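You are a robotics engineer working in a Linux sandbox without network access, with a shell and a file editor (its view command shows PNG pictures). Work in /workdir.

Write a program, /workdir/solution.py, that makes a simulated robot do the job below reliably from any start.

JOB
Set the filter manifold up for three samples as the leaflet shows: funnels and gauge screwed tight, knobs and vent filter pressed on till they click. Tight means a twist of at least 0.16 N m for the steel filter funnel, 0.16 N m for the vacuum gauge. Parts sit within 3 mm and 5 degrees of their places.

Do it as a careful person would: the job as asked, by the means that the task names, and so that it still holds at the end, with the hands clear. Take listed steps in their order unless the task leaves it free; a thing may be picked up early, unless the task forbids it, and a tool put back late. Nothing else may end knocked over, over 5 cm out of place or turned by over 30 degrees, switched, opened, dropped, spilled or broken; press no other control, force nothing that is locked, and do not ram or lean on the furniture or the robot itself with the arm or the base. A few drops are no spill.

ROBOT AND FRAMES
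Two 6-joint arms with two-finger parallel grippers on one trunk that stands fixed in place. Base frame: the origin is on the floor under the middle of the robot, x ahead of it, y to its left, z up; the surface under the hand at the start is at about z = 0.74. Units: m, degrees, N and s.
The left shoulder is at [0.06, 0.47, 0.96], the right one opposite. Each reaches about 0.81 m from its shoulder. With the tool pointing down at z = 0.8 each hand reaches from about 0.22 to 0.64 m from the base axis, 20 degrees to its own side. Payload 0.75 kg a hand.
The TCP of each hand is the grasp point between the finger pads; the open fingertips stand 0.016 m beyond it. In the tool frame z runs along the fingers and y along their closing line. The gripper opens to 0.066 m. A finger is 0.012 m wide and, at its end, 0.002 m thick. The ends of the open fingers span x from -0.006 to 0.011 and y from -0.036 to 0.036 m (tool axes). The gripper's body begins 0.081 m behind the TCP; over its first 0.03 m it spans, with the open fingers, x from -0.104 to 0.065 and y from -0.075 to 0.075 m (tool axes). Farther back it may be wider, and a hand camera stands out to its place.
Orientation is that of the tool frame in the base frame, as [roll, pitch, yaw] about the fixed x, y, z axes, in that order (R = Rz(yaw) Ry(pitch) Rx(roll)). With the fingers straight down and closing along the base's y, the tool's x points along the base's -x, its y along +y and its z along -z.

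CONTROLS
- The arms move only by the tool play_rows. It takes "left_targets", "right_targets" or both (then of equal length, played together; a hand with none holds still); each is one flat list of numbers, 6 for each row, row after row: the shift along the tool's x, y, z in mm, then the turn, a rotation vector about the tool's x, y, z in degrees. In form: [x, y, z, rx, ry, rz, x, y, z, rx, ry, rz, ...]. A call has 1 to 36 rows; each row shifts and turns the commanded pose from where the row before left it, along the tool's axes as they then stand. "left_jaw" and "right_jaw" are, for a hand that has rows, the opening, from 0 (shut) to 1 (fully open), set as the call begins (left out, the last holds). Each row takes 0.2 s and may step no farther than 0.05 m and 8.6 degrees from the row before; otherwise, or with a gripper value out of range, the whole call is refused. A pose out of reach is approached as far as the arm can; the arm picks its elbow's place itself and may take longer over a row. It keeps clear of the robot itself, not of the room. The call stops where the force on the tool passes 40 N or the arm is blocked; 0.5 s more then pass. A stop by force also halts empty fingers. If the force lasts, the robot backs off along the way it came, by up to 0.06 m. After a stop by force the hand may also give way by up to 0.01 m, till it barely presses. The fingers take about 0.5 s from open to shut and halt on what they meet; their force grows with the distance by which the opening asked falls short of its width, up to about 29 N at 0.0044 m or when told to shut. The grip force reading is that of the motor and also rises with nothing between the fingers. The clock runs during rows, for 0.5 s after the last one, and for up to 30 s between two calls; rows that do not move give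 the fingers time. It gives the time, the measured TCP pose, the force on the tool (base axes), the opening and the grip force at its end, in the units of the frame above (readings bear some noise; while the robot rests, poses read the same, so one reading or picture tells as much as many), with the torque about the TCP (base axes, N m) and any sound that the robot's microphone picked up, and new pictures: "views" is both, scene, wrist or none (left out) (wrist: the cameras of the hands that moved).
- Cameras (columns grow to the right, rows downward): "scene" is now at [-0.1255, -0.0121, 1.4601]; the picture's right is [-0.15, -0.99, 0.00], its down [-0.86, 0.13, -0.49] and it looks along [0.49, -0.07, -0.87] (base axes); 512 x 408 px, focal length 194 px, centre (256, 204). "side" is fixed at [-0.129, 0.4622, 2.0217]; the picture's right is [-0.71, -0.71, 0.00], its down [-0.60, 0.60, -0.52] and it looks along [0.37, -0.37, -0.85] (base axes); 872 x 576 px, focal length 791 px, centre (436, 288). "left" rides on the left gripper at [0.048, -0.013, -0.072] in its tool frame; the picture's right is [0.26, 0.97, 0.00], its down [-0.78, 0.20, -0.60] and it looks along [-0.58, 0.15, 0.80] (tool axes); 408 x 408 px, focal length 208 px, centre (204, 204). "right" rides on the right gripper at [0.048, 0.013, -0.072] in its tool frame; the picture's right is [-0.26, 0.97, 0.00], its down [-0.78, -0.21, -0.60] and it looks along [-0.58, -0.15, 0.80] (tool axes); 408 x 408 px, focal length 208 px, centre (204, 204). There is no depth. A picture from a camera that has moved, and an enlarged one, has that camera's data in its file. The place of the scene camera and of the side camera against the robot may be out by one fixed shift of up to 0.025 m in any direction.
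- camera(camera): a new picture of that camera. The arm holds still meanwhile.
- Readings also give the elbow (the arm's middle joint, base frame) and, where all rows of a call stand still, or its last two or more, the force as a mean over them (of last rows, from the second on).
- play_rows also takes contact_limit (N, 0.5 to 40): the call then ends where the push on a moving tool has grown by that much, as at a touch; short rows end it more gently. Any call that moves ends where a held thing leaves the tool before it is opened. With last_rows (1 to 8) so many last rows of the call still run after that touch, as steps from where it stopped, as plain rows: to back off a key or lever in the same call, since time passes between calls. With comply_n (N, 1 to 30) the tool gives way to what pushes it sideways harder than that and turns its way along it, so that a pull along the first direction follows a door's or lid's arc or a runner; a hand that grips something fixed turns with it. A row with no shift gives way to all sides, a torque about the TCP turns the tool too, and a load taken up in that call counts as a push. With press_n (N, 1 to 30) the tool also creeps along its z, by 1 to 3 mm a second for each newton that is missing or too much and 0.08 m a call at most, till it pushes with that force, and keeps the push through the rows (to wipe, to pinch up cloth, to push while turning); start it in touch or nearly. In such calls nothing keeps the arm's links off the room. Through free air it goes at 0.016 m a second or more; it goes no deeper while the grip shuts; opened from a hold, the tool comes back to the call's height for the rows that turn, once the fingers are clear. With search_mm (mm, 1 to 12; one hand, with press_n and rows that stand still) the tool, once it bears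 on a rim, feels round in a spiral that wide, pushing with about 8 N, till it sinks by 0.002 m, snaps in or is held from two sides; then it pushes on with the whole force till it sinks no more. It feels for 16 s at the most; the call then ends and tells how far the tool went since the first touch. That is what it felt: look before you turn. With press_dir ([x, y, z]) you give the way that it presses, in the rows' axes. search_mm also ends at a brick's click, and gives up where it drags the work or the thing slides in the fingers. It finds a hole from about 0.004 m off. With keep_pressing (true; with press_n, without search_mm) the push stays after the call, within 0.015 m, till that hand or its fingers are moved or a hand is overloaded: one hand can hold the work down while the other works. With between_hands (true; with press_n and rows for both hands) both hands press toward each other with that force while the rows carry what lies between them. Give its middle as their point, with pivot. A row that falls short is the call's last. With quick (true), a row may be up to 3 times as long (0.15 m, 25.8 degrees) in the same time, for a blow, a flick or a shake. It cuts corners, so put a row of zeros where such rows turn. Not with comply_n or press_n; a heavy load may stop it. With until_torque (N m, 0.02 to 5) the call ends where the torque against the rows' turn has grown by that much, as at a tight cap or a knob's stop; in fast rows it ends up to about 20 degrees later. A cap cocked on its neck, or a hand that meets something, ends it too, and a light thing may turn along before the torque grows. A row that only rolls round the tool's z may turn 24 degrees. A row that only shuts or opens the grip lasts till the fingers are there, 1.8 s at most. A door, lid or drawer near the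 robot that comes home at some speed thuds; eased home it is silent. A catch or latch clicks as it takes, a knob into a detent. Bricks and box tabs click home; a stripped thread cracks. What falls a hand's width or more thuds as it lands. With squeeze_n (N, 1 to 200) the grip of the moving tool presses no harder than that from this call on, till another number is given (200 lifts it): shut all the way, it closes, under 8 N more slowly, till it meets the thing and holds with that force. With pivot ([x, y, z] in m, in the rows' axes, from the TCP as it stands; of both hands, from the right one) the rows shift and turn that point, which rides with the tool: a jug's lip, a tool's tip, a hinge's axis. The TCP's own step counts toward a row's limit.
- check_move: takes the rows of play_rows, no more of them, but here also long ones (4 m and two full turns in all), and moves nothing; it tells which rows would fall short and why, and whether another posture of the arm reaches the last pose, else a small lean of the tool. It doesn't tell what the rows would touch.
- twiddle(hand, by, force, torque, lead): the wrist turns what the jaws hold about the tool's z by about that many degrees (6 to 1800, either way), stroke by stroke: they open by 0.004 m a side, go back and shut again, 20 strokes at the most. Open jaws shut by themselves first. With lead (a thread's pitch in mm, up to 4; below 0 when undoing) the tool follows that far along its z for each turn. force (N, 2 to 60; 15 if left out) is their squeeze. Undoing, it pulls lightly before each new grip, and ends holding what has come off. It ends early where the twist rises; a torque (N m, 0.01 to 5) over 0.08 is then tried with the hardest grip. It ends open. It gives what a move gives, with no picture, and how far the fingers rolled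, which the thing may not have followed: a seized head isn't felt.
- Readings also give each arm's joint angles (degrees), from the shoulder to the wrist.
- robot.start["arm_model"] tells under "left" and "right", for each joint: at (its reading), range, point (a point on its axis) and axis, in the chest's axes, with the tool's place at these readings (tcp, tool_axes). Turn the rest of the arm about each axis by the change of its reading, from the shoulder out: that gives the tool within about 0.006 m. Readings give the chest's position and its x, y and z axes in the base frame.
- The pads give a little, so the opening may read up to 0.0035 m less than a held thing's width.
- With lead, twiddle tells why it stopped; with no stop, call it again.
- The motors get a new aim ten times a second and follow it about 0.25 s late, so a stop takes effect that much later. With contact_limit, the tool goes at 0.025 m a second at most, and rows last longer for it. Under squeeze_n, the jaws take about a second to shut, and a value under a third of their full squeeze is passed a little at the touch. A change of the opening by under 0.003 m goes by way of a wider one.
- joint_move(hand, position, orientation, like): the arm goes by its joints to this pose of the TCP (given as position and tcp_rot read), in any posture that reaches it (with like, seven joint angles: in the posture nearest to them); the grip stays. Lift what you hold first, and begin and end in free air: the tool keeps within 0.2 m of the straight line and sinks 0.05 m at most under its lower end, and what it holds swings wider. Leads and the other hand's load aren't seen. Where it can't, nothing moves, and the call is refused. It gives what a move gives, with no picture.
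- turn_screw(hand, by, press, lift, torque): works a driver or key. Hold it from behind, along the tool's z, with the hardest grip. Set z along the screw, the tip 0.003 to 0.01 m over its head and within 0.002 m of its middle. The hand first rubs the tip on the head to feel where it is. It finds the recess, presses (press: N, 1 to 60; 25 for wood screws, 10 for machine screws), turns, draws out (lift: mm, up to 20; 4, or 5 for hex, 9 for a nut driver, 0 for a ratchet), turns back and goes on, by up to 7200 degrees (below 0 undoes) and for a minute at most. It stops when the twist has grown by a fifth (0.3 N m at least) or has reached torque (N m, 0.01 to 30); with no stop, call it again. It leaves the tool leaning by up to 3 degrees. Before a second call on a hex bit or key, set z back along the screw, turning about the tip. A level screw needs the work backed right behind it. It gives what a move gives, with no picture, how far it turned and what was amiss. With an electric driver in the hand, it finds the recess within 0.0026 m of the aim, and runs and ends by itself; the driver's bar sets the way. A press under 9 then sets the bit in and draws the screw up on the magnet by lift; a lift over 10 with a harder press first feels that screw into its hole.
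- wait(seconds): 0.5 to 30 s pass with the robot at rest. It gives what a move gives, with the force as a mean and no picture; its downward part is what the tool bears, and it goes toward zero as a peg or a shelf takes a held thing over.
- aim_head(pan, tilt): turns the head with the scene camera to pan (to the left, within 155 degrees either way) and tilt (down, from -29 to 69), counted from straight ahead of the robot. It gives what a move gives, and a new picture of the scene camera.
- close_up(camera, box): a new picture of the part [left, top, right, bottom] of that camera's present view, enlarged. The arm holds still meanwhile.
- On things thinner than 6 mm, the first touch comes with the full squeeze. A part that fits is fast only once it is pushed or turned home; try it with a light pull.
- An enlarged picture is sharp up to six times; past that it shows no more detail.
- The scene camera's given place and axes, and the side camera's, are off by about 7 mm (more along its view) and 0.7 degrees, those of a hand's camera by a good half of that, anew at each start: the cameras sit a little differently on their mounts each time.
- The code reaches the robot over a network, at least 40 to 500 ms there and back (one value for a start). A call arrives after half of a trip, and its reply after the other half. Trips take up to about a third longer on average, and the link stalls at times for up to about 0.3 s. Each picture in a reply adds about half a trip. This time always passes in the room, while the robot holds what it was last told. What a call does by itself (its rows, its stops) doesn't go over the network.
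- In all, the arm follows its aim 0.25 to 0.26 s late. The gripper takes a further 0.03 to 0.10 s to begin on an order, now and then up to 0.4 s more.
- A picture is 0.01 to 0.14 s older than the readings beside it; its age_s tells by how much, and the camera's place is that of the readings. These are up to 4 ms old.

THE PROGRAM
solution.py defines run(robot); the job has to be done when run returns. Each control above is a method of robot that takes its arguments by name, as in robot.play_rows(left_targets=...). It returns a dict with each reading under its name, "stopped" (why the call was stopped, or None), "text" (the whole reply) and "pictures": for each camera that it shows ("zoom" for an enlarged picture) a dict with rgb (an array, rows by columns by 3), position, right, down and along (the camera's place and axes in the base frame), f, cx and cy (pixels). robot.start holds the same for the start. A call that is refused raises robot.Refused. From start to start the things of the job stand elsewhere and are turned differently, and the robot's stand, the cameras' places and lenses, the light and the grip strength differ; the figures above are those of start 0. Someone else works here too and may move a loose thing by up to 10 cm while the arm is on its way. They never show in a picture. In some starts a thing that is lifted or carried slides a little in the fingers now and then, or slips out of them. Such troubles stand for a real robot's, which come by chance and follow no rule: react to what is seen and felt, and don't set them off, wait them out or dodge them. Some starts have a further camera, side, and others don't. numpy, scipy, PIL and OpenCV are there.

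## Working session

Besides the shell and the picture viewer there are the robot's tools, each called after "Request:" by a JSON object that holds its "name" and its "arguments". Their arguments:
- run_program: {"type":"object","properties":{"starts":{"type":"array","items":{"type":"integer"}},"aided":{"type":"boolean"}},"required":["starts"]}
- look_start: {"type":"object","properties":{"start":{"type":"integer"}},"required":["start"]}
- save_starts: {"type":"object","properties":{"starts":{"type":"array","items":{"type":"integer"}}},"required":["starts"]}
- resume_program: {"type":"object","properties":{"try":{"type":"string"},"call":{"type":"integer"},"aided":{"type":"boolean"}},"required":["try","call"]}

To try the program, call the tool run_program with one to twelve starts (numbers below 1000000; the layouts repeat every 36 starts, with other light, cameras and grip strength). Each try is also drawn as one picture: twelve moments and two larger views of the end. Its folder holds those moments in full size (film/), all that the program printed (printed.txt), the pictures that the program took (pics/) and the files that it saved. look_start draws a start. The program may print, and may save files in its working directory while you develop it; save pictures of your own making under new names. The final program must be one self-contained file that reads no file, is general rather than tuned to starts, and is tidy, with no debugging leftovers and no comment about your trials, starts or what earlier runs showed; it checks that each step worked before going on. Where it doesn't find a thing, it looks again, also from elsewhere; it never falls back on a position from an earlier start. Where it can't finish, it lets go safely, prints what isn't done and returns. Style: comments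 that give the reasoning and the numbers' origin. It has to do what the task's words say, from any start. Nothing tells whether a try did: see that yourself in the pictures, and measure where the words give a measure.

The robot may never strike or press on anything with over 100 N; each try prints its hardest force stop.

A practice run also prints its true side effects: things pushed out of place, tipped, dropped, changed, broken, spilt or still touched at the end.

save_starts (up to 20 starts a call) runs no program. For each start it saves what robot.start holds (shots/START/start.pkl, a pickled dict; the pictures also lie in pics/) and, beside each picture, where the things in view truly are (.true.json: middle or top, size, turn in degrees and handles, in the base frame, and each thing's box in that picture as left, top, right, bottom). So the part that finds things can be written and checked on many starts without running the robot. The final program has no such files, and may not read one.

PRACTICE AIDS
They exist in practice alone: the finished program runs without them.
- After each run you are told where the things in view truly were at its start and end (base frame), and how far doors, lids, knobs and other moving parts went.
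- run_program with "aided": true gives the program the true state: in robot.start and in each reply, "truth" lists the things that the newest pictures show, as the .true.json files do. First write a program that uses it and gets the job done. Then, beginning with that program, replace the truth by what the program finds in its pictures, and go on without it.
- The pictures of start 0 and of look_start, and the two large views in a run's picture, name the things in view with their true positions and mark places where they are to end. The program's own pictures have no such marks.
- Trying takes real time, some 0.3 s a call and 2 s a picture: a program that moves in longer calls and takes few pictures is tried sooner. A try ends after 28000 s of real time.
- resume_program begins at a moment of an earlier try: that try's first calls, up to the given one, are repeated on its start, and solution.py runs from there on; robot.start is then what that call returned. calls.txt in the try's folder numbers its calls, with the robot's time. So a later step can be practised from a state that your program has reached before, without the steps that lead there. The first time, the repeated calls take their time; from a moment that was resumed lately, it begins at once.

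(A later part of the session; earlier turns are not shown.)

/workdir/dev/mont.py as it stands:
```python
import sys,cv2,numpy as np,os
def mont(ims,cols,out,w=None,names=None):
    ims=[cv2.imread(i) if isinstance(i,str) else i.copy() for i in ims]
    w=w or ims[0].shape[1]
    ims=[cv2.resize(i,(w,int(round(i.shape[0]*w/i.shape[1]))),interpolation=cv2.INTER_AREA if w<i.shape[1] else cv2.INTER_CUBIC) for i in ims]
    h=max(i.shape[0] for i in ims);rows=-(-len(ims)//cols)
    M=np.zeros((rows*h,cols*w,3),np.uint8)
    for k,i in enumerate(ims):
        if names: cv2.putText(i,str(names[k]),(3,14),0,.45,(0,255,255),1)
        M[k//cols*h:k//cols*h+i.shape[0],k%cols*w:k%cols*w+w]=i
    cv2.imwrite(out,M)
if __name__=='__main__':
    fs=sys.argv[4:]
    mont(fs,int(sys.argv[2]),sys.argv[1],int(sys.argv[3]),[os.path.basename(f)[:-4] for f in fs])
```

```bash
cd /workdir && cat src/45_finding.py src/50_arm.py
```

```text
# --------------------------------------------------------------------------
# Finding things on the table, in any camera's picture
# --------------------------------------------------------------------------

def sliding(mm, degrees=0.01):
    """Covariance of a thing that stands level at a known height."""
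    return spread(np.array([mm, mm, 0.3]), np.array([0.1, 0.1, degrees]))


def circle(radius, height, count=24):
    a = np.linspace(0, 2 * np.pi, count, endpoint=False)
    return np.c_[radius * np.cos(a), radius * np.sin(a), np.full(count, height)]


def on_table(view, camera, pixel):
    way = camera[:3, :3] @ view.ray(pixel)
    return camera[:3, 3] + way * (TABLE - camera[2, 3]) / min(way[2], -0.2)


def paint_share(view, kind, T, screens):
    """How much of its least well matched colour a part at T shows; None if it is hidden."""
    shares = []
    for radius, height, colour in kind.paint:
        points = circle(radius * MM, height * MM)
        points = apply(T, points[~hidden_by([(kind.shape, HERE)], inv(T)[:3, 3], points, -0.3 * MM)])
        at = view.project(points)
        at = at[view.shows(at) & ~hidden_by(screens, np.zeros(3), points, MM)]
        if len(at) >= 6:
            shares.append(sample(view.colours[colour], at[None]).mean())
        elif not shares:
            return None
    return min(shares)


def likely_places(view, camera, kind):
    """Where the table, seen from above, has the colours of this kind with blue around."""
    cell = 2.5 * MM
    corners = np.array([on_table(view, camera, view.size * (u, v)) for u in (0, 1) for v in (0, 1)])
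    low, high = np.maximum(corners.min(0)[:2], (0.1, -1.0)), np.minimum(corners.max(0)[:2], (0.85, 0.6))
    if np.any(high - low < 0.05):
        return []
    grid = np.dstack(np.meshgrid(*[np.arange(a, b, cell) for a, b in zip(low, high)], TABLE))

    def share(radius, height, colour):
        at = view.project(apply(inv(camera), grid + Z * height))
        n = int(radius / cell) + 1
        kernel = np.maximum(1 - abs(np.hypot(*np.mgrid[-n:n + 1, -n:n + 1]) - radius / cell), 0)
        return cv2.filter2D(sample(view.colours[colour], at) * view.shows(at), -1, kernel / kernel.sum())

    score = np.sqrt(share(kind.radius + 8 * MM, 0, "table").clip(0))
    for radius, height, colour in kind.paint:
        # Of a ring on the side wall, less than half is ever in sight.
        most = 0.4 if radius * MM >= kind.radius else 1
        score *= np.minimum(share(radius * MM, height * MM, colour) / most, 1)
    return [grid[row, col] for (col, row), value in peaks(score, 5, 5) if value > 0.06]


Sighting = namedtuple("Sighting", "score kind pose view camera")


def sightings(view, camera, kinds, known):
    """All that may be a part of these kinds standing on the table.
    known: the things, with their poses, whose places are known already."""
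    screens = [(shape, inv(camera) @ T) for shape, T in known]
    found = []
    for kind in kinds:
        for place in likely_places(view, camera, kind):
            guess = inv(camera) @ pose(place)
            if paint_share(view, kind, guess, screens):
                f = fit(view, [(kind.shape, HERE)], guess, sliding(4), screens, tries=1)
                whole = len(visible_edges([(kind.shape, HERE)], inv(f.T)[:3, 3], 3 * norm(f.T[:3, 3]) / view.f)[0])
                edges = np.sqrt(f.share * f.count / whole)
                place = (camera @ f.T)[:3, 3] * (1, 1, 0) + Z * TABLE
                score = edges * np.sqrt(paint_share(view, kind, f.T, screens) or 0)
                found.append(Sighting(score, kind, pose(place), view, camera))
    return found


def best_sightings(found, wanted, known, least):
    """Takes the best of the sightings that don't contradict one another;
    wanted tells how many of each kind."""
    taken = []
    for s in sorted(found, key=lambda s: -s.score):
        if s.score < least or sum(t.kind is s.kind for t in taken) >= wanted[s.kind]:
            continue
        others = known + [(t.kind.shape, t.pose) for t in taken]
        screens = [(shape, inv(s.camera) @ T) for shape, T in others]
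        apart = all(norm(T[:2, 3] - s.pose[:2, 3]) > s.kind.radius + 0.01 for _, T in others)
        if apart and paint_share(s.view, s.kind, inv(s.camera) @ s.pose, screens):
            taken.append(s)
    return taken


def find_manifold(views):
    """The manifold's pose and the scene camera's, corrected so that the manifold
    stands level on the table; None if no picture shows it."""
    rough = []
    for view in views:
        for u, v in product((0.3, 0.5, 0.7), (0.15, 0.38, 0.62, 0.85)):
            middle = view.size * (u, v)
            guess = inv(view.told) @ pose(on_table(view, view.told, middle))
            points, ways = outline(view, [(MANIFOLD, HERE)], guess, pixels=10)
            for yaw in range(-12, 13, 3):
                score = view.shift_scores(*view.trace(guess @ pose(rotation=turn(Z, yaw)), points, ways), 60)
                (spot, value), = peaks(score, 4, 1)
                place = on_table(view, view.told, middle + spot - 60)
                rough.append((value * len(points), view, pose(place, turn(Z, yaw))))
    fits = []
    for _, view, T in sorted(rough, key=lambda r: -r[0])[:5]:
        guess = inv(view.told) @ T
        cov = spread(15, 0.7, inv(guess)) + sliding(15, 2)
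        fits.append(fit(view, [(MANIFOLD, HERE)], guess, cov, tries=40))
    best = max(fits, key=lambda f: f.count * f.share)
    if best.share < 0.55:
        return None
    T = views[0].told @ best.T
    level = pose((*T[:2, 3], TABLE), swing(T[:3, 2], Z) @ T[:3, :3])
    return level, level @ inv(best.T)


# --------------------------------------------------------------------------
# The arms
# --------------------------------------------------------------------------

# From robot.start["arm_model"]. Joints: base turn, shoulder, elbow, forearm
# roll, wrist bend, tool roll. Poses here count from the shoulder.
UPPER_ARM, FOREARM, HAND = np.array([0.05955, 0, 0.3]), 0.3, 0.1997
JOINT_RANGE = np.array([(-120, -100, 14, -80, 14, -170), (120, 69.3, 172, 80, 122, 170)])
DOWN = np.diag([-1.0, 1, -1])
FLANGE = turn(Y, -90) @ DOWN


def forward(q):
    R = turn(Z, q[0]) @ turn(Y, q[1])
    elbow = R @ UPPER_ARM
    R = R @ turn(Y, q[2] - 90)
    wrist = elbow + R[:, 0] * FOREARM
    R = R @ turn(X, q[3]) @ turn(Y, q[4]) @ turn(X, q[5])
    return pose(wrist + R[:, 0] * HAND, R @ FLANGE)


def inverse(T):
    """The elbow-up joints for a pose. Out of reach, the arm comes out stretched,
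    which is beyond JOINT_RANGE."""
    wrist = T[:3, 3] - HAND * T[:3, 2]
    a, d = norm(UPPER_ARM), norm(wrist)
    base, rise, crook, upper, lower = np.degrees([
        np.arctan2(wrist[1], wrist[0]), np.arcsin(wrist[2] / d), np.arcsin(UPPER_ARM[2] / a),
        np.arccos(min(1, (a * a + d * d - FOREARM ** 2) / (2 * a * d))),
        np.arccos(min(1, (FOREARM ** 2 + d * d - a * a) / (2 * FOREARM * d)))])
    shoulder, slope = crook - rise - upper, lower - rise
    R = (turn(Z, base) @ turn(Y, slope)).T @ T[:3, :3] @ FLANGE.T
    hand = np.degrees([np.arctan2(R[1, 0], -R[2, 0]), np.arccos(R[0, 0].clip(-1, 1)), np.arctan2(R[0, 1], R[0, 2])])
    return np.r_[base, shoulder, slope + 90 - shoulder, hand]


def in_range(q):
    return bool(np.all((q >= JOINT_RANGE[0]) & (q <= JOINT_RANGE[1])))


def row_ends(length):
    """The shares of a way, so many full rows long, at which its rows end. They
    start gently and die away, so that no joint coasts beyond where it is led."""
    left, step = [0.0], 0.012
    while left[-1] < length or len(left) < 2:
        left.append(left[-1] + step)
        step = min(2.2 * step, 1, max(0.2, 0.55 * (length - left[-1])))
    return 1 - np.array(left[-2::-1]) / left[-1]


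class Arm:
    """One arm: where its tool truly is, and how to get it to a true pose."""

    # What the joints' offsets leave unexplained; it changes with the posture.
    SLACK = spread(1.0, 0.25)

    def __init__(self, robot, side):
        self.robot, self.side = robot, side
        self.sign = 1 if side == "left" else -1
        self.shoulder = np.array([0.06, self.sign * 0.47, 0.96])
        self.mount = pose((0.0483, -self.sign * 0.0128, -0.072),
                          turn(Z, self.sign * 165.18) @ turn(Y, 36.64) @ turn(Z, -90))
        # A Kalman filter learns from the hand camera how the readings err: the
        # shoulder's shift against the scene camera's frame (m), an offset for
        # each joint (degrees), and the slack.
        self.errors = np.zeros(15)
        self.cov = block_diag(np.diag(np.square([0.018, 0.018, 0.005, 0.8, 1, 1, 3, 3, 3])), self.SLACK)
        # What moves have taught about sag and play, beyond the usual values.
        self.more_sag, self.more_play = np.zeros(6), np.zeros(6)
        self.load = None  # the part in the fingers,
        self.held = None  # and its pose in the tool frame
        self.q = None
        self.note(robot.start)
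        self.lose_aim()

    # ---- Readings and what they truly mean

    def note(self, reply):
        self.reply = reply
        rotation = Rotation.from_euler("xyz", reply[self.side + "_tcp_rot"], degrees=True).as_matrix()
        q = inverse(pose(reply[self.side + "_position"] - self.shoulder, rotation))
        if self.q is not None:
            kept = np.exp(-norm(q - self.q) / 60)
            fade = np.r_[np.ones(9), np.full(6, kept)]
            self.errors *= fade
            self.cov *= np.outer(fade, fade)
            self.cov[9:, 9:] += (1 - kept ** 2) * self.SLACK
        self.q = q
        self.opening = reply[self.side + "_grip_width"]

    def true_pose(self, q, errors=None):
        errors = self.errors if errors is None else errors
        return pose(self.shoulder + errors[:3]) @ forward(q + errors[3:9]) @ to_pose(errors[9:])

    def joints(self, T):
        T = pose(-self.shoulder - self.errors[:3]) @ T @ inv(to_pose(self.errors[9:]))
        return inverse(T) - self.errors[3:9]

    @property
    def tool(self):
        return self.true_pose(self.q)

    @property
    def camera(self):
        return self.tool @ self.mount

    # ---- Looking

    def view(self):
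        return View(self.robot.camera(camera=self.side)["pictures"][self.side])

    def find_camera(self, view):
        """Finds how the camera sits on the hand, from where it sees the fingers."""
        f = fit(view, [(fingers(self.opening), HERE)], inv(self.mount), spread(3.5, 0.3, self.mount), tries=80)
        if f.share > 0.65:
            self.mount = inv(f.T)
        return f.share > 0.65

    def screens(self, things):
        """The fingers, their load and these things, in the camera's frame."""
        own = [(fingers(self.opening), HERE)] + ([(self.load.kind.shape, self.held)] if self.load else [])
        world = inv(self.camera)
        return [(shape, inv(self.mount) @ T) for shape, T in own] + [(shape, world @ T) for shape, T in things]

    def sway(self, T):
        """How each of the filter's errors seems to move a thing at T."""
        back = inv(self.tool)
        steps = [to_step(back @ self.true_pose(self.q, self.errors + 1e-5 * e)) / 1e-5 for e in np.eye(15)]
        return -carry(inv(back @ T)) @ np.transpose(steps)

    def sight(self, view, things, T, doubt, others, tries):
        """Fits things that are believed at T, give or take the covariance doubt."""
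        J = self.sway(T)
        return fit(view, things, inv(self.camera) @ T, J @ self.cov @ J.T + doubt, self.screens(others), tries)

    def learn(self, f, T, doubt):
        """Takes the arm's share of what a sighting showed; gives the things' new pose."""
        J = self.sway(T)
        before = J @ self.cov @ J.T + doubt
        gain = self.cov @ J.T @ np.linalg.inv(before)
        self.errors = self.errors + gain @ to_step(inv(T) @ self.camera @ f.T)
        self.cov = self.cov - gain @ (before - f.cov) @ gain.T
        self.cov = (self.cov + self.cov.T) / 2
        return self.camera @ f.T

    # ---- Moving

    def sag(self, q):
        """Degrees by which the joints hang beyond their aim; the shoulder's grows with the reach."""
        return self.more_sag + (0, 2.35 * norm(forward(q)[:2, 3]), 0.5, 0, 0, 0)

    def play(self, q):
        """Degrees by which friction stops the joints short of where they would hang."""
        return self.more_play + (0.22, 1.45 * norm(forward(q)[:2, 3]), 0.48, 0.12, 0.15, 0.25)

    def lose_aim(self):
        self.aim, self.aim_known = self.q - self.sag(self.q), False

    def set_aim(self, q):
        """Rows count from the pose last commanded, which no reading tells and a
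        stop changes. A joint move to a pose close by makes it known again."""
        T = forward(q)
        like = np.insert(q * (-self.sign, 1, 1, -self.sign, 1, -self.sign), 2, 0)
        self.note(self.robot.joint_move(
            hand=self.side, position=(T[:3, 3] + self.shoulder).tolist(), like=like.tolist(),
            orientation=Rotation.from_matrix(T[:3, :3]).as_euler("xyz", degrees=True).tolist()))
        self.aim, self.aim_known = q, True

    def rows(self, aims, opening=None, **options):
        """Plays one row to each of these joint aims; tells whether all were played."""
        if opening is not None:
            options[self.side + "_jaw"] = min(1.0, opening / 0.066)
        for first in range(0, len(aims), 36):
            some = list(aims[first:first + 36])
            poses = [forward(q) for q in [self.aim] + some]
            steps = np.array([to_step(inv(a) @ b) for a, b in zip(poses, poses[1:])])
            options[self.side + "_targets"] = np.c_[steps[:, :3] / MM, np.degrees(steps[:, 3:])].ravel().tolist()
            self.note(self.robot.play_rows(**options))
            self.aim = some[-1]
            if self.reply["stopped"] or "out of reach" in self.reply["text"]:
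                self.lose_aim()
                return False
        return True

    def follow(self, path, free=True, **options):
        """Leads the joints along a path, each from ahead by its play."""
        path = np.vstack([self.q, path])
        poses = [forward(q) for q in path]
        steps = np.array([to_step(inv(a) @ b) for a, b in zip(poses, poses[1:])])
        # Rows of 36 mm or 6 degrees leave room for the play within a row's limits.
        way = np.r_[0, np.maximum(norm(steps[:, :3], axis=1) / 0.034, norm(steps[:, 3:], axis=1) / 0.1).cumsum()]
        stops = np.array([np.interp(row_ends(way[-1]) * way[-1], way, joint) for joint in path.T]).T
        pull, aims = np.zeros(6), []
        for before, q in zip([self.q, *stops], stops):
            pull = np.clip(pull + (q - before) / 0.03, -1, 1)
            if not aims:
                aims.append(before - self.sag(before) + pull * self.play(before))
            aims.append(q - self.sag(q) + pull * self.play(q))
        if not self.rows(aims, **options):
            return False
        if free:
            miss = np.clip(self.q - path[-1], -1, 1)
            self.more_sag = np.clip(self.more_sag + 0.45 * miss * abs(pull), -2, 2)
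            self.more_play = np.clip(self.more_play - 0.12 * miss * pull, -0.12, 0.4)
        return True

    def line(self, goal, start=None):
        """The joints along the straight way to a pose."""
        start = self.tool if start is None else start
        step = to_step(inv(start) @ goal)
        count = 1 + int(max(norm(step[:3]) / 0.008, norm(step[3:]) / 0.07))
        return [self.joints(start @ to_pose(step * (i + 1) / count)) for i in range(count)]

    def move(self, goal, **options):
        return self.follow(self.line(goal), **options)

    def jaws(self, opening):
        """Three still rows cover the gripper's delay and its travel."""
        return self.rows([self.aim] * 3, opening)
```

```bash
cd /workdir && cat src/60_bench.py src/65_plan.py src/70_job.py
```

```text
# --------------------------------------------------------------------------
# What stands where
# --------------------------------------------------------------------------

class Trouble(Exception):
    """A step did not work; it may be tried again."""


class Part:
    def __init__(self, kind, T):
        self.kind, self.pose = kind, T


# pose: in the manifold's frame; entry: how far above it the part first meets what takes it.
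Seat = namedtuple("Seat", "kind pose entry")


def leaflet_steps():
    """The seats, step by step in the leaflet's order."""
    def seats(kind, x, ys, z, entry):
        return [Seat(kind, pose(np.array([x, y, z]) * MM), entry * MM) for y in ys]

    return [seats(KNOB, VALVE_X, STATIONS, VALVE_TOP, 10),
            seats(GAUGE, 0, [PORT_Y], PORT_TOP, 10.5) + seats(VENT, 0, [-PORT_Y], PORT_TOP, 8),
            seats(SUPPORT, 0, STATIONS, DISC_TOP, 5),
            seats(HOLDER, 0, STATIONS, DISC_TOP + 9, 4),
            seats(RING, 0, STATIONS, DISC_TOP + 16, 4),
            seats(FUNNEL, 0, STATIONS, DISC_TOP - 10, 37),
            seats(LID, 0, STATIONS, DISC_TOP + 77, 5)]


class Bench:
    """The table's contents, in the frame of the scene camera's first look."""

    def __init__(self, robot):
        self.robot = robot
        self.manifold = self.camera = self.overview = None
        self.loose, self.filled, self.walls = [], [], np.zeros((0, 2))

    def assembly(self):
        """The manifold and what is on it, in its own frame."""
        return [(MANIFOLD, HERE)] + [(seat.kind.shape, seat.pose) for seat in self.filled]

    def fixed_things(self):
        return [(shape, self.manifold @ T) for shape, T in self.assembly()]

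    def loose_things(self, but=None):
        return [(part.kind.shape, part.pose) for part in self.loose if part is not but]

    def close_up(self, corners):
        at = self.overview.project(apply(inv(self.overview.told), corners))
        box = np.r_[np.maximum(at.min(0), 0), np.minimum(at.max(0), self.overview.size)]
        return View(self.robot.close_up(camera="scene", box=box.astype(int).tolist())["pictures"]["zoom"])

    def survey(self):
        """Finds the loose parts in six close-ups that cover the arms' reach."""
        if self.overview is None:
            self.overview = View(self.robot.aim_head(pan=-15, tilt=55)["pictures"]["scene"])
        views = [self.close_up(list(product((x, x + 0.3), (y, y + 0.46), (TABLE, TABLE + 0.06))))
                 for x in (0.15, 0.45) for y in (0.02, -0.44, -0.9)]
        if self.manifold is None:
            found = find_manifold(views)
            if found is None:
                raise Trouble("the manifold is not in sight")
            self.manifold, self.camera = found
        known = self.fixed_things()
        wanted = Counter(seat.kind for step in leaflet_steps() for seat in step)
        wanted -= Counter(seat.kind for seat in self.filled)
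        found = [s for view in views for s in sightings(view, self.camera, wanted, known)]
        self.loose = [Part(s.kind, s.pose) for s in best_sightings(found, wanted, known, 0.3)]
        if not len(self.walls):
            self.walls = self.find_walls(views[3:])

    def find_walls(self, views):
        """The outlines, on the table, of the pale things at the back: leaflet, bottles, box."""
        points = [np.zeros((0, 3))]
        for view in views:
            pale = cv2.morphologyEx(np.uint8(view.rgb.min(2) > 150), cv2.MORPH_CLOSE, np.ones((7, 7)))
            for contour in cv2.findContours(pale, cv2.RETR_EXTERNAL, cv2.CHAIN_APPROX_NONE)[0]:
                if cv2.contourArea(contour) > 800:
                    points.append([on_table(view, self.camera, pixel) for pixel in contour[::8, 0]])
        points = np.vstack(points)
        points = points[(points[:, 0] > self.manifold[0, 3] + 0.12) & (points[:, 0] < 0.92)]
        ours = hidden_by(self.fixed_things() + self.loose_things(), self.camera[:3, 3], points, 6 * MM)
        return np.unique((points[~ours, :2] / 0.01).round(), axis=0) * 0.01

    def posts(self, but=None):
        """All that is in the way, as upright cylinders: x, y, radius, top."""
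        own = [(0, y, 16, 42) for y in range(-215, 200, 20)]
        own += [(x, y, 11, top) for y in (-197, 197) for x, top in zip(range(-60, 61, 20), (24, 40, 48, 48, 48, 40, 24))]
        own += [(0, y, 11, PORT_TOP + 10) for y in (-PORT_Y, PORT_Y)]
        own += [post for y in STATIONS for post in ((0, y, 24, DISC_TOP + 3), (VALVE_X, y, 12, VALVE_TOP + 10))]
        own = np.array(own) * MM
        tops, radii = [apply(self.manifold, own[:, [0, 1, 3]])], [own[:, 2]]
        parts = [Part(seat.kind, self.manifold @ seat.pose) for seat in self.filled]
        for part in parts + [part for part in self.loose if part is not but]:
            tops.append([apply(part.pose, Z * part.kind.height)])
            radii.append([part.kind.radius])
        tops.append(np.c_[self.walls, np.full(len(self.walls), TABLE + 0.27)])
        radii.append(np.full(len(self.walls), 5 * MM))
        tops = np.vstack(tops)
        return np.c_[tops[:, :2], np.concatenate(radii), tops[:, 2]]


# --------------------------------------------------------------------------
# Choosing grips and ways that touch nothing
# --------------------------------------------------------------------------

def hand_points(opening):
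    """Points on the hand's outside, in the tool frame, as side views of it show it."""
    points = []
    for z in np.linspace(16, -54, 8):
        back = (16 - z) / 70
        for x in np.linspace(-1 - 26 * back, 9 + 22 * back, 2 + int(3 * back)):
            points += [(x, side * (opening / MM / 2 + y), z) for side in (1, -1) for y in (6 * back, 2 + 27 * back)]
    rail, camera = ((-27, 27), (-76, 76), (-95, -58)), ((40, 68), (-25, 25), (-90, -62))
    bracket, wrist = ((-105, -45), (-30, 30), (-125, -81)), ((-38, 38), (-38, 38), (-225, -125))
    for box in (rail, camera, bracket, wrist):
        grid = np.array(list(product(*[np.linspace(a, b, 2 + (b - a) // 25) for a, b in box])))
        points += [p for p in grid if any(value in ends for value, ends in zip(p, box))]
    return np.array(points) * MM


def bulk(kind, held):
    """Points on a held part, in the tool frame."""
    return apply(held, np.vstack([circle(kind.radius, z, 10) for z in (0, kind.height / 2, kind.height)]))


def clearance(arm, q, points, posts):
    """The least gap between the things around and the forearm or these points of the tool."""
    tool = arm.true_pose(q)
    shoulder = arm.shoulder + arm.errors[:3]
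    elbow = shoulder + turn(Z, q[0]) @ turn(Y, q[1]) @ UPPER_ARM
    forearm = np.linspace(apply(tool, -Z * HAND), elbow, 12) - Z * 0.035
    cloud = np.vstack([apply(tool, points), forearm])
    # Only the fingers may come near the table. The robot's own plate ends
    # 0.085 m ahead of the shoulders and 0.06 m below them.
    gaps = [cloud[:len(points)][points[:, 2] < -0.05, 2].min() - TABLE,
            np.maximum(cloud[:, 0] - shoulder[0] - 0.085, cloud[:, 2] - shoulder[2] + 0.06).min(), 0.05]
    low, high = cloud.min(0) - 0.08, cloud.max(0) + 0.08
    posts = posts[np.all((posts[:, :2] > low[:2]) & (posts[:, :2] < high[:2]), axis=1) & (posts[:, 3] > low[2] + 0.03)]
    if len(posts):
        gaps.append(np.maximum(cdist(cloud[:, :2], posts[:, :2]) - posts[:, 2], cloud[:, 2:] - posts[:, 3]).min())
    return min(gaps)


def grip_pose(kind, tilt):
    """A part in the tool frame, gripped with the tool tilted about its closing line."""
    # Flat parts lie in the middle of the fingertips, screwed ones on the wrist's axis.
    point = np.array([0.5, 0, 2] if kind.fixing == "screwed" else [4, 0, 13]) * MM
    R = turn(Y, -tilt) @ DOWN
    tips = (np.array([(-1, 0, 16), (9, 0, 16)]) * MM - point) @ R.T
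    return inv(pose(Z * (kind.tip - tips[:, 2].min()) - R @ point, R))


def open_for(kind):
    return min(0.066, kind.width + 0.016)


def tool_for(place, yaw, held):
    """The tool's pose when the part that it holds stands upright at a place."""
    return pose(place, turn(Z, yaw)) @ inv(held)


Stance = namedtuple("Stance", "cost yaw")


def stances(arm, place, held, opening, posts, rise=0.035):
    """The yaws at which the hand can come down on a place, the roomiest first."""
    points = hand_points(opening)
    found = []
    for yaw in range(-180, 180, 15):
        tool = tool_for(place, yaw, held)
        q = arm.joints(tool)
        if in_range(q) and in_range(arm.joints(raised(tool, rise))):
            gap = clearance(arm, q, points, posts)
            if gap > 4 * MM:
                stretch = max(0, q[1] - 62) / 5
                found.append(Stance(0.04 / min(gap, 0.025) + stretch + (q[5] / 150) ** 2, yaw))
    return sorted(found)


def lifted(arm, q, height):
    """The joints on the way straight up to a height, drawn in as far as the reach demands."""
    tool, path = arm.true_pose(q), []
    inward = unit((arm.shoulder - tool[:3, 3]) * (1, 1, 0))
    count = 1 + int(max(0, height - tool[2, 3]) / 0.01)
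    for z in np.linspace(tool[2, 3], max(height, tool[2, 3]), count + 1)[1:]:
        tool[2, 3] = z
        while arm.joints(tool)[2] < min(q[2], 25) - 0.5:
            tool[:3, 3] += inward * 0.5 * MM
        path.append(np.clip(arm.joints(tool), *JOINT_RANGE))
    return path


def route(arm, goal, opening, posts):
    """Up, across and down to the goal joints, no higher than it takes to clear all by 25 mm."""
    points = hand_points(max(opening, arm.opening))
    if arm.load:
        points = np.vstack([points, bulk(arm.load.kind, arm.held)])
    best = (-np.inf, None)
    for height in max(arm.tool[2, 3], arm.true_pose(goal)[2, 3]) + np.arange(0, 0.2, 0.015):
        up, down = lifted(arm, arm.q, height), lifted(arm, goal, height)
        share = np.linspace(0, 1, 3 + int(abs(down[-1] - up[-1])[:3].max() / 2.5 + abs(down[-1] - up[-1])[5] / 12))
        # With the arm drawn in on the way, it passes in front of what is too tall to cross.
        for drawn_in in (0, 15, 30):
            across = [up[-1] + t * (down[-1] - up[-1]) + np.sin(np.pi * t) * drawn_in * np.array([0, -1, 1.5, 0, -0.5, 0])
                      for t in share]
            across = np.clip(across, *JOINT_RANGE)
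            gaps = [clearance(arm, q, points, posts) for q in across]
            # A wall beside either end can't be got away from by rising.
            walls = posts[posts[:, 3] > TABLE + 0.25]
            wanted = min(0.025, *[clearance(arm, q, points, walls) - 2 * MM for q in (arm.q, goal)])
            if min(gaps) > best[0] + MM:
                best = (min(gaps), [*up, *across[1:-1], *down[::-1], goal])
            if min(gaps) >= wanted:
                return [*up, *across[1:-1], *down[::-1], goal]
    return best[1]


# --------------------------------------------------------------------------
# Handling the parts
# --------------------------------------------------------------------------

class Job:
    def __init__(self, robot):
        self.robot = robot
        self.bench = Bench(robot)
        self.left, self.right = self.arms = Arm(robot, "left"), Arm(robot, "right")

    def prepare(self):
        for arm in self.arms:
            arm.set_aim(self.parked(arm))
        self.bench.survey()
        self.calibrate(self.left, (-0.1, 0.27, 0.2), -75)
        self.calibrate(self.right, (-0.08, -0.08, 0.18), 45)

    @staticmethod
    def parked(arm):
        """Drawn in and turned aside, out of the scene camera's view of the table."""
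        return np.array([8 if arm.side == "left" else -45, -18, 121, 0, 77, 0])

    def travel(self, arm, goal, opening=None):
        other = self.left if arm is self.right else self.right
        if other.q[0] * other.sign < -12 and goal[0] * arm.sign < -12:
            self.travel(other, self.parked(other))
        if not arm.aim_known:
            arm.set_aim(arm.aim)
        if not arm.follow(route(arm, goal, opening or 0, self.bench.posts()), opening=opening):
            raise Trouble(f"the {arm.side} arm was stopped on its way")

    def calibrate(self, arm, place, yaw):
        self.travel(arm, arm.joints(self.bench.manifold @ pose(place, turn(Z, yaw) @ DOWN)), 0.066)
        view = arm.view()
        if not (arm.find_camera(View(self.robot.start["pictures"][arm.side])) or arm.find_camera(view)):
            raise Trouble(f"the {arm.side} camera does not show the fingers")
        if not self.sight_manifold(arm, view, 200):
            raise Trouble(f"the {arm.side} camera does not show the manifold")

    def sight_manifold(self, arm, view, tries=30):
        bench, doubt = self.bench, sliding(0.3, 0.05)
        f = arm.sight(view, bench.assembly(), bench.manifold, doubt, bench.loose_things(), tries)
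        if f.share < 0.45:
            return False
        T = arm.learn(f, bench.manifold, doubt)
        bench.manifold = pose((*T[:2, 3], TABLE), swing(T[:3, 2], Z) @ T[:3, :3])
        return True

    def sight_part(self, arm, part, tries=30):
        view, doubt = arm.view(), sliding(5)
        others = self.bench.fixed_things() + self.bench.loose_things(but=part)
        f = arm.sight(view, [(part.kind.shape, HERE)], part.pose, doubt, others, tries)
        if f.share < 0.45:
            raise Trouble(f"the {part.kind.name} is not where it was")
        part.pose = pose((*arm.learn(f, part.pose, doubt)[:2, 3], part.pose[2, 3]))

    def sight_load(self, arm, view):
        kind = arm.load.kind
        grip = inv(arm.held) @ pose(Z * 0.01)
        cov = spread(np.array([1.5, 0.4, 1.5]), np.array([1, 3, 0.3]), grip)
        f = fit(view, [(kind.shape, HERE)], inv(arm.mount) @ arm.held, cov, arm.screens([])[:1], 12)
        if f.share < 0.4:
            raise Trouble(f"the {kind.name} has slipped")
        arm.held = arm.mount @ f.T

    def pick(self, arm, part, yaw, tilt):
        kind, held = part.kind, grip_pose(part.kind, tilt)
        clear = kind.height - kind.tip

        def grasp():
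            return tool_for(part.pose[:3, 3], yaw, held)

        self.travel(arm, arm.joints(raised(grasp(), clear + 0.025)), open_for(kind))
        self.sight_part(arm, part)
        above = raised(grasp(), clear + 0.008)
        arm.follow(arm.line(above) + arm.line(raised(grasp(), 0.004), above))
        self.sight_part(arm, part, 6)
        for _ in range(3):
            arm.move(grasp())
            if np.all(abs(inv(grasp()) @ arm.tool)[:3, 3] < np.array([1.5, 2, 1]) * MM):
                break
        arm.held = inv(arm.tool) @ pose(part.pose[:3, 3], turn(Z, yaw))
        arm.held[1, 3] = 0
        arm.jaws(0)
        if abs(arm.opening - kind.width) > 0.005:
            raise Trouble(f"the fingers missed the {kind.name}")
        arm.load = part
        self.bench.loose.remove(part)

    def hover(self, arm, seat, yaw):
        bench = self.bench

        def goal(height):
            return tool_for(apply(bench.manifold, seat.pose[:3, 3]) + Z * height, yaw, arm.held)

        self.travel(arm, arm.joints(goal(seat.entry + 0.025)))
        for height in (0.006, 0.0025):
            view = arm.view()
            self.sight_load(arm, view)
            self.sight_manifold(arm, view)
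            arm.move(goal(seat.entry + height))

    def offset(self, arm, seat):
        return (inv(self.bench.manifold @ seat.pose) @ arm.tool @ arm.held)[:3, 3]
```

```bash
cd /workdir && cat dev/harness.py dev/e3.py dev/lib.py; ls start0 start0/pics runs/010_start0 | head -80
```

```text
import pickle,traceback,time as _time,sys
np.set_printoptions(precision=2,suppress=True,linewidth=200)
U=np.array([1e3,1e3,1e3,57.3,57.3,57.3]);I=np.eye(4)
LOG=[];DATA=[]
class Spy:
    def __init__(s,robot): s._r=robot;s.start=robot.start;s.Refused=robot.Refused;s.n=0;s.t=0
    def __getattr__(s,name):
        if name.startswith('_'): raise AttributeError(name)
        def call(**kw):
            r=getattr(s._r,name)(**kw);s.n+=1;s.t=r.get('t',s.t)
            LOG.append((name,kw,{k:v for k,v in r.items() if k!='pictures'}))
            odd=[l for l in r['text'].split('\n') if not l.startswith(('t:','left_','right_','chest','head','right joints','left joints'))]
            if name not in('camera','close_up','aim_head') and (odd or r['stopped']): print('   #%d t=%.0f %s:'%(s.n,s.t,name),r['stopped'],'|'.join(odd)[:600])
            return r
        return call
def run(robot):
    global SPY
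    SPY=Spy(robot);t0=_time.time()
    try: experiment(SPY)
    except BaseException: traceback.print_exc(file=sys.stdout)
    print('real',round(_time.time()-t0),'cpu',round(_time.process_time()),'robot',SPY.t,'calls',SPY.n)
    pickle.dump((LOG,DATA),open('log.pkl','wb'))
    print('\n'*3000)
_fit=fit;NF=[0];SHOW=[False]
def fit(view,things,guess,cov,screens=(),tries=0):
    f=_fit(view,things,guess,cov,screens,tries)
    who=sys._getframe(1).f_code.co_name
    if who in('sightings','find_manifold'): return f
    if who=='sight': who=sys._getframe(2).f_code.co_name
    name=next((k.name.split()[-1] for k in KINDS if k.shape is things[0][0]),'')
    d=to_step(inv(guess)@f.T)*U
    print('   #%d fit %s %s sh %.2f n %d sur %.1f'%(SPY.n,who,name,f.share,f.count,f.surprise),d.round(1))
    DATA.append(('fit',SPY.n,who,name,guess,cov,tuple(f)))
    if not hasattr(view,'im'): view.im=cv2.resize(view.rgb[:,:,::-1],None,fx=2,fy=2,interpolation=cv2.INTER_CUBIC);view.k=0;view.n=SPY.n
    p,w=outline(view,things,f.T,screens)
    if len(p):
        at,n=view.trace(f.T,p,w)
        for a,k in zip(at,view.edge_offsets(at,n,2)): cv2.circle(view.im,tuple(np.rint(((a+.5)*2-.5)*16).astype(int)),16,(0,255,0) if abs(k)<.8 else (255,0,255),-1,cv2.LINE_8,4)
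    view.k+=1;cv2.putText(view.im,'%s %s %.2f'%(who,name,f.share),(150,30*view.k),0,.9,(0,255,255),2)
    cv2.imwrite('f%04d.jpg'%view.n,view.im)
    return f
def say(job,arm,tag,seat=None):
    r=arm.reply;s=arm.side
    print('#%d t=%.0f %s'%(SPY.n,SPY.t,tag),'off %s lean %.1f'%(job.offset(arm,seat)*1e3,lean(arm.tool@arm.held)) if seat else arm.tool[:3,3]*1e3,'w %.1f g %.0f'%(arm.opening*1e3,r[s+'_grasp_force']),'F',r[s+'_wrist_force'],'M',r[s+'_ft_torque'],'e',arm.q-arm.aim)
def true_near(robot,p,n=1):
    T=robot.camera(camera='scene').get('truth') or []
    T=T['things'] if isinstance(T,dict) else T
    for t in sorted(T,key=lambda t:norm(t['centre']-p))[:n]: print('   TRUE',t['name'],t['centre'],'tilt',t['tilt'],'yaw',t['yaw'],t['foot_top_z'])
def save(job,name):
    b=job.bench;S=[s for st in leaflet_steps() for s in st]
    pickle.dump(dict(arms=[{k:v for k,v in a.__dict__.items() if k not in('robot','reply','load')}|dict(load=a.load and KINDS.index(a.load.kind)) for a in job.arms],
      bench={k:v for k,v in b.__dict__.items() if k not in('robot','loose','filled','overview')},ov={k:getattr(b.overview,k) for k in('f','centre','size','told')},
      loose=[(KINDS.index(p.kind),p.pose) for p in b.loose],filled=[next(i for i,s in enumerate(S) if s.kind is f.kind and np.allclose(s.pose[:2],f.pose[:2])) for f in b.filled]),open(name+'.pkl','wb'));print('SAVED',name,'at call',SPY.n)
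def restore(robot,blob):
    import base64,zlib
    d=pickle.loads(zlib.decompress(base64.b64decode(blob)));job=Job(robot);S=[s for st in leaflet_steps() for s in st]
    for a,s in zip(job.arms,d['arms']):
        a.__dict__.update(s);a.load=None if s['load'] is None else Part(KINDS[s['load']],I)
    b=job.bench;b.__dict__.update(d['bench']);b.overview=View.__new__(View);b.overview.__dict__.update(d['ov'])
    b.loose=[Part(KINDS[k],T) for k,T in d['loose']];b.filled=[S[i] for i in d['filled']]
    return job
def experiment(robot):
    job=Job(robot);job.prepare();a=job.right;b=job.bench
    print([(p.kind.name,p.pose[:2,3].round(3).tolist()) for p in b.loose],len(b.walls))
    for x in job.arms: print(x.errors[:3]*1e3,x.errors[3:9])
    for i,seat in enumerate(leaflet_steps()[0]):
        part=next(p for p in b.loose if p.kind is KNOB)
        st=stances(a,part.pose[:3,3],grip_pose(KNOB,0),open_for(KNOB),b.posts(part))[0]
        job.pick(a,part,st.yaw,0);say(job,a,'picked');print(to_step(a.held)*U)
        yaw=(-45,120,60)[i]
        job.hover(a,seat,yaw);say(job,a,'hover',seat);true_near(robot,a.tool[:3,3])
        G=tool_for(apply(b.manifold,seat.pose[:3,3]),yaw,a.held)
        a.move(raised(G,-.002),free=False);say(job,a,'in',seat);true_near(robot,a.tool[:3,3]);a.view()
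        for F in (4,8,14,22,30):
            a.rows([a.aim]*8,press_n=F);say(job,a,'press %d'%F,seat)
            if 'click' in a.reply['text']: break
        true_near(robot,a.tool[:3,3]);a.view()
        a.lose_aim();a.set_aim(a.aim);say(job,a,'relax',seat)
        a.jaws(open_for(KNOB));a.load=None;b.filled.append(seat)
        a.move(raised(a.tool,.035));job.sight_manifold(a,a.view());true_near(robot,a.tool[:3,3])
        save(job,'k%d'%i)
import os
os.environ['OMP_NUM_THREADS']=os.environ['OPENBLAS_NUM_THREADS']='1'
import glob,pickle,sys,os,time,json
for _f in sorted(glob.glob('/workdir/src/[0-8]*.py')): exec(compile(open(_f).read(),_f,'exec'))
sys.path.insert(0,'/workdir/dev')
from mont import mont
np.set_printoptions(precision=4,suppress=True,linewidth=200)
def draw(view,items,sc=2,im=None):
    """items: (things,T,screens)"""
    if im is None: im=cv2.resize(view.rgb[:,:,::-1],None,fx=sc,fy=sc,interpolation=cv2.INTER_CUBIC)
    for things,T,screens in items:
        p,w=outline(view,things,T,screens)
        if not len(p): continue
        at,n=view.trace(T,p,w);m=view.edge_offsets(at,n,2)
        for a,k in zip(at,m):
            cv2.circle(im,tuple(np.rint(((a+.5)*sc-.5)*16).astype(int)),10,(0,255,0) if abs(k)<.8 else (255,0,255),-1,cv2.LINE_8,4)
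    return im
I=np.eye(4)

def tcp(r,side): return pose(r[side+'_position'],Rotation.from_euler('xyz',r[side+'_tcp_rot'],degrees=True).as_matrix())
U=np.array([1e3,1e3,1e3,57.3,57.3,57.3])
def pic(f):
    j=json.load(open(f[:-4]+'.json'));j['rgb']=cv2.imread(f)[:,:,::-1].copy();return j
def truth(s):
    NM={'steel filter funnel':FUNNEL,'green membrane holder':HOLDER,'steel filter support':SUPPORT,'red seal ring':RING,'funnel lid':LID,'yellow valve knob':KNOB}
    o={}
    for f in glob.glob(f'/workdir/shots/{s%36}/pics/*.true.json'):
        for t in json.load(open(f))['things']: o[(t['name'],round(t['centre'][0],3),round(t['centre'][1],3))]=(NM[t['name']],np.array([*t['centre'][:2],.74]))
    return list(o.values())
runs/010_start0:
calls.txt
f0011.jpg
f0014.jpg
f0016.jpg
f0018.jpg
f0022.jpg
f0024.jpg
f0040.jpg
f0043.jpg
f0045.jpg
f0050.jpg
f0052.jpg
f0068.jpg
f0071.jpg
f0073.jpg
f0077.jpg
f0079.jpg
f0095.jpg
film
film.png
k0.pkl
k1.pkl
k2.pkl
log.pkl
pics
printed.txt
solution.py

start0:
pics

start0/pics:
000_left.json
000_left.png
000_right.json
000_right.png
000_scene.json
000_scene.png
000_side.json
000_side.png
```

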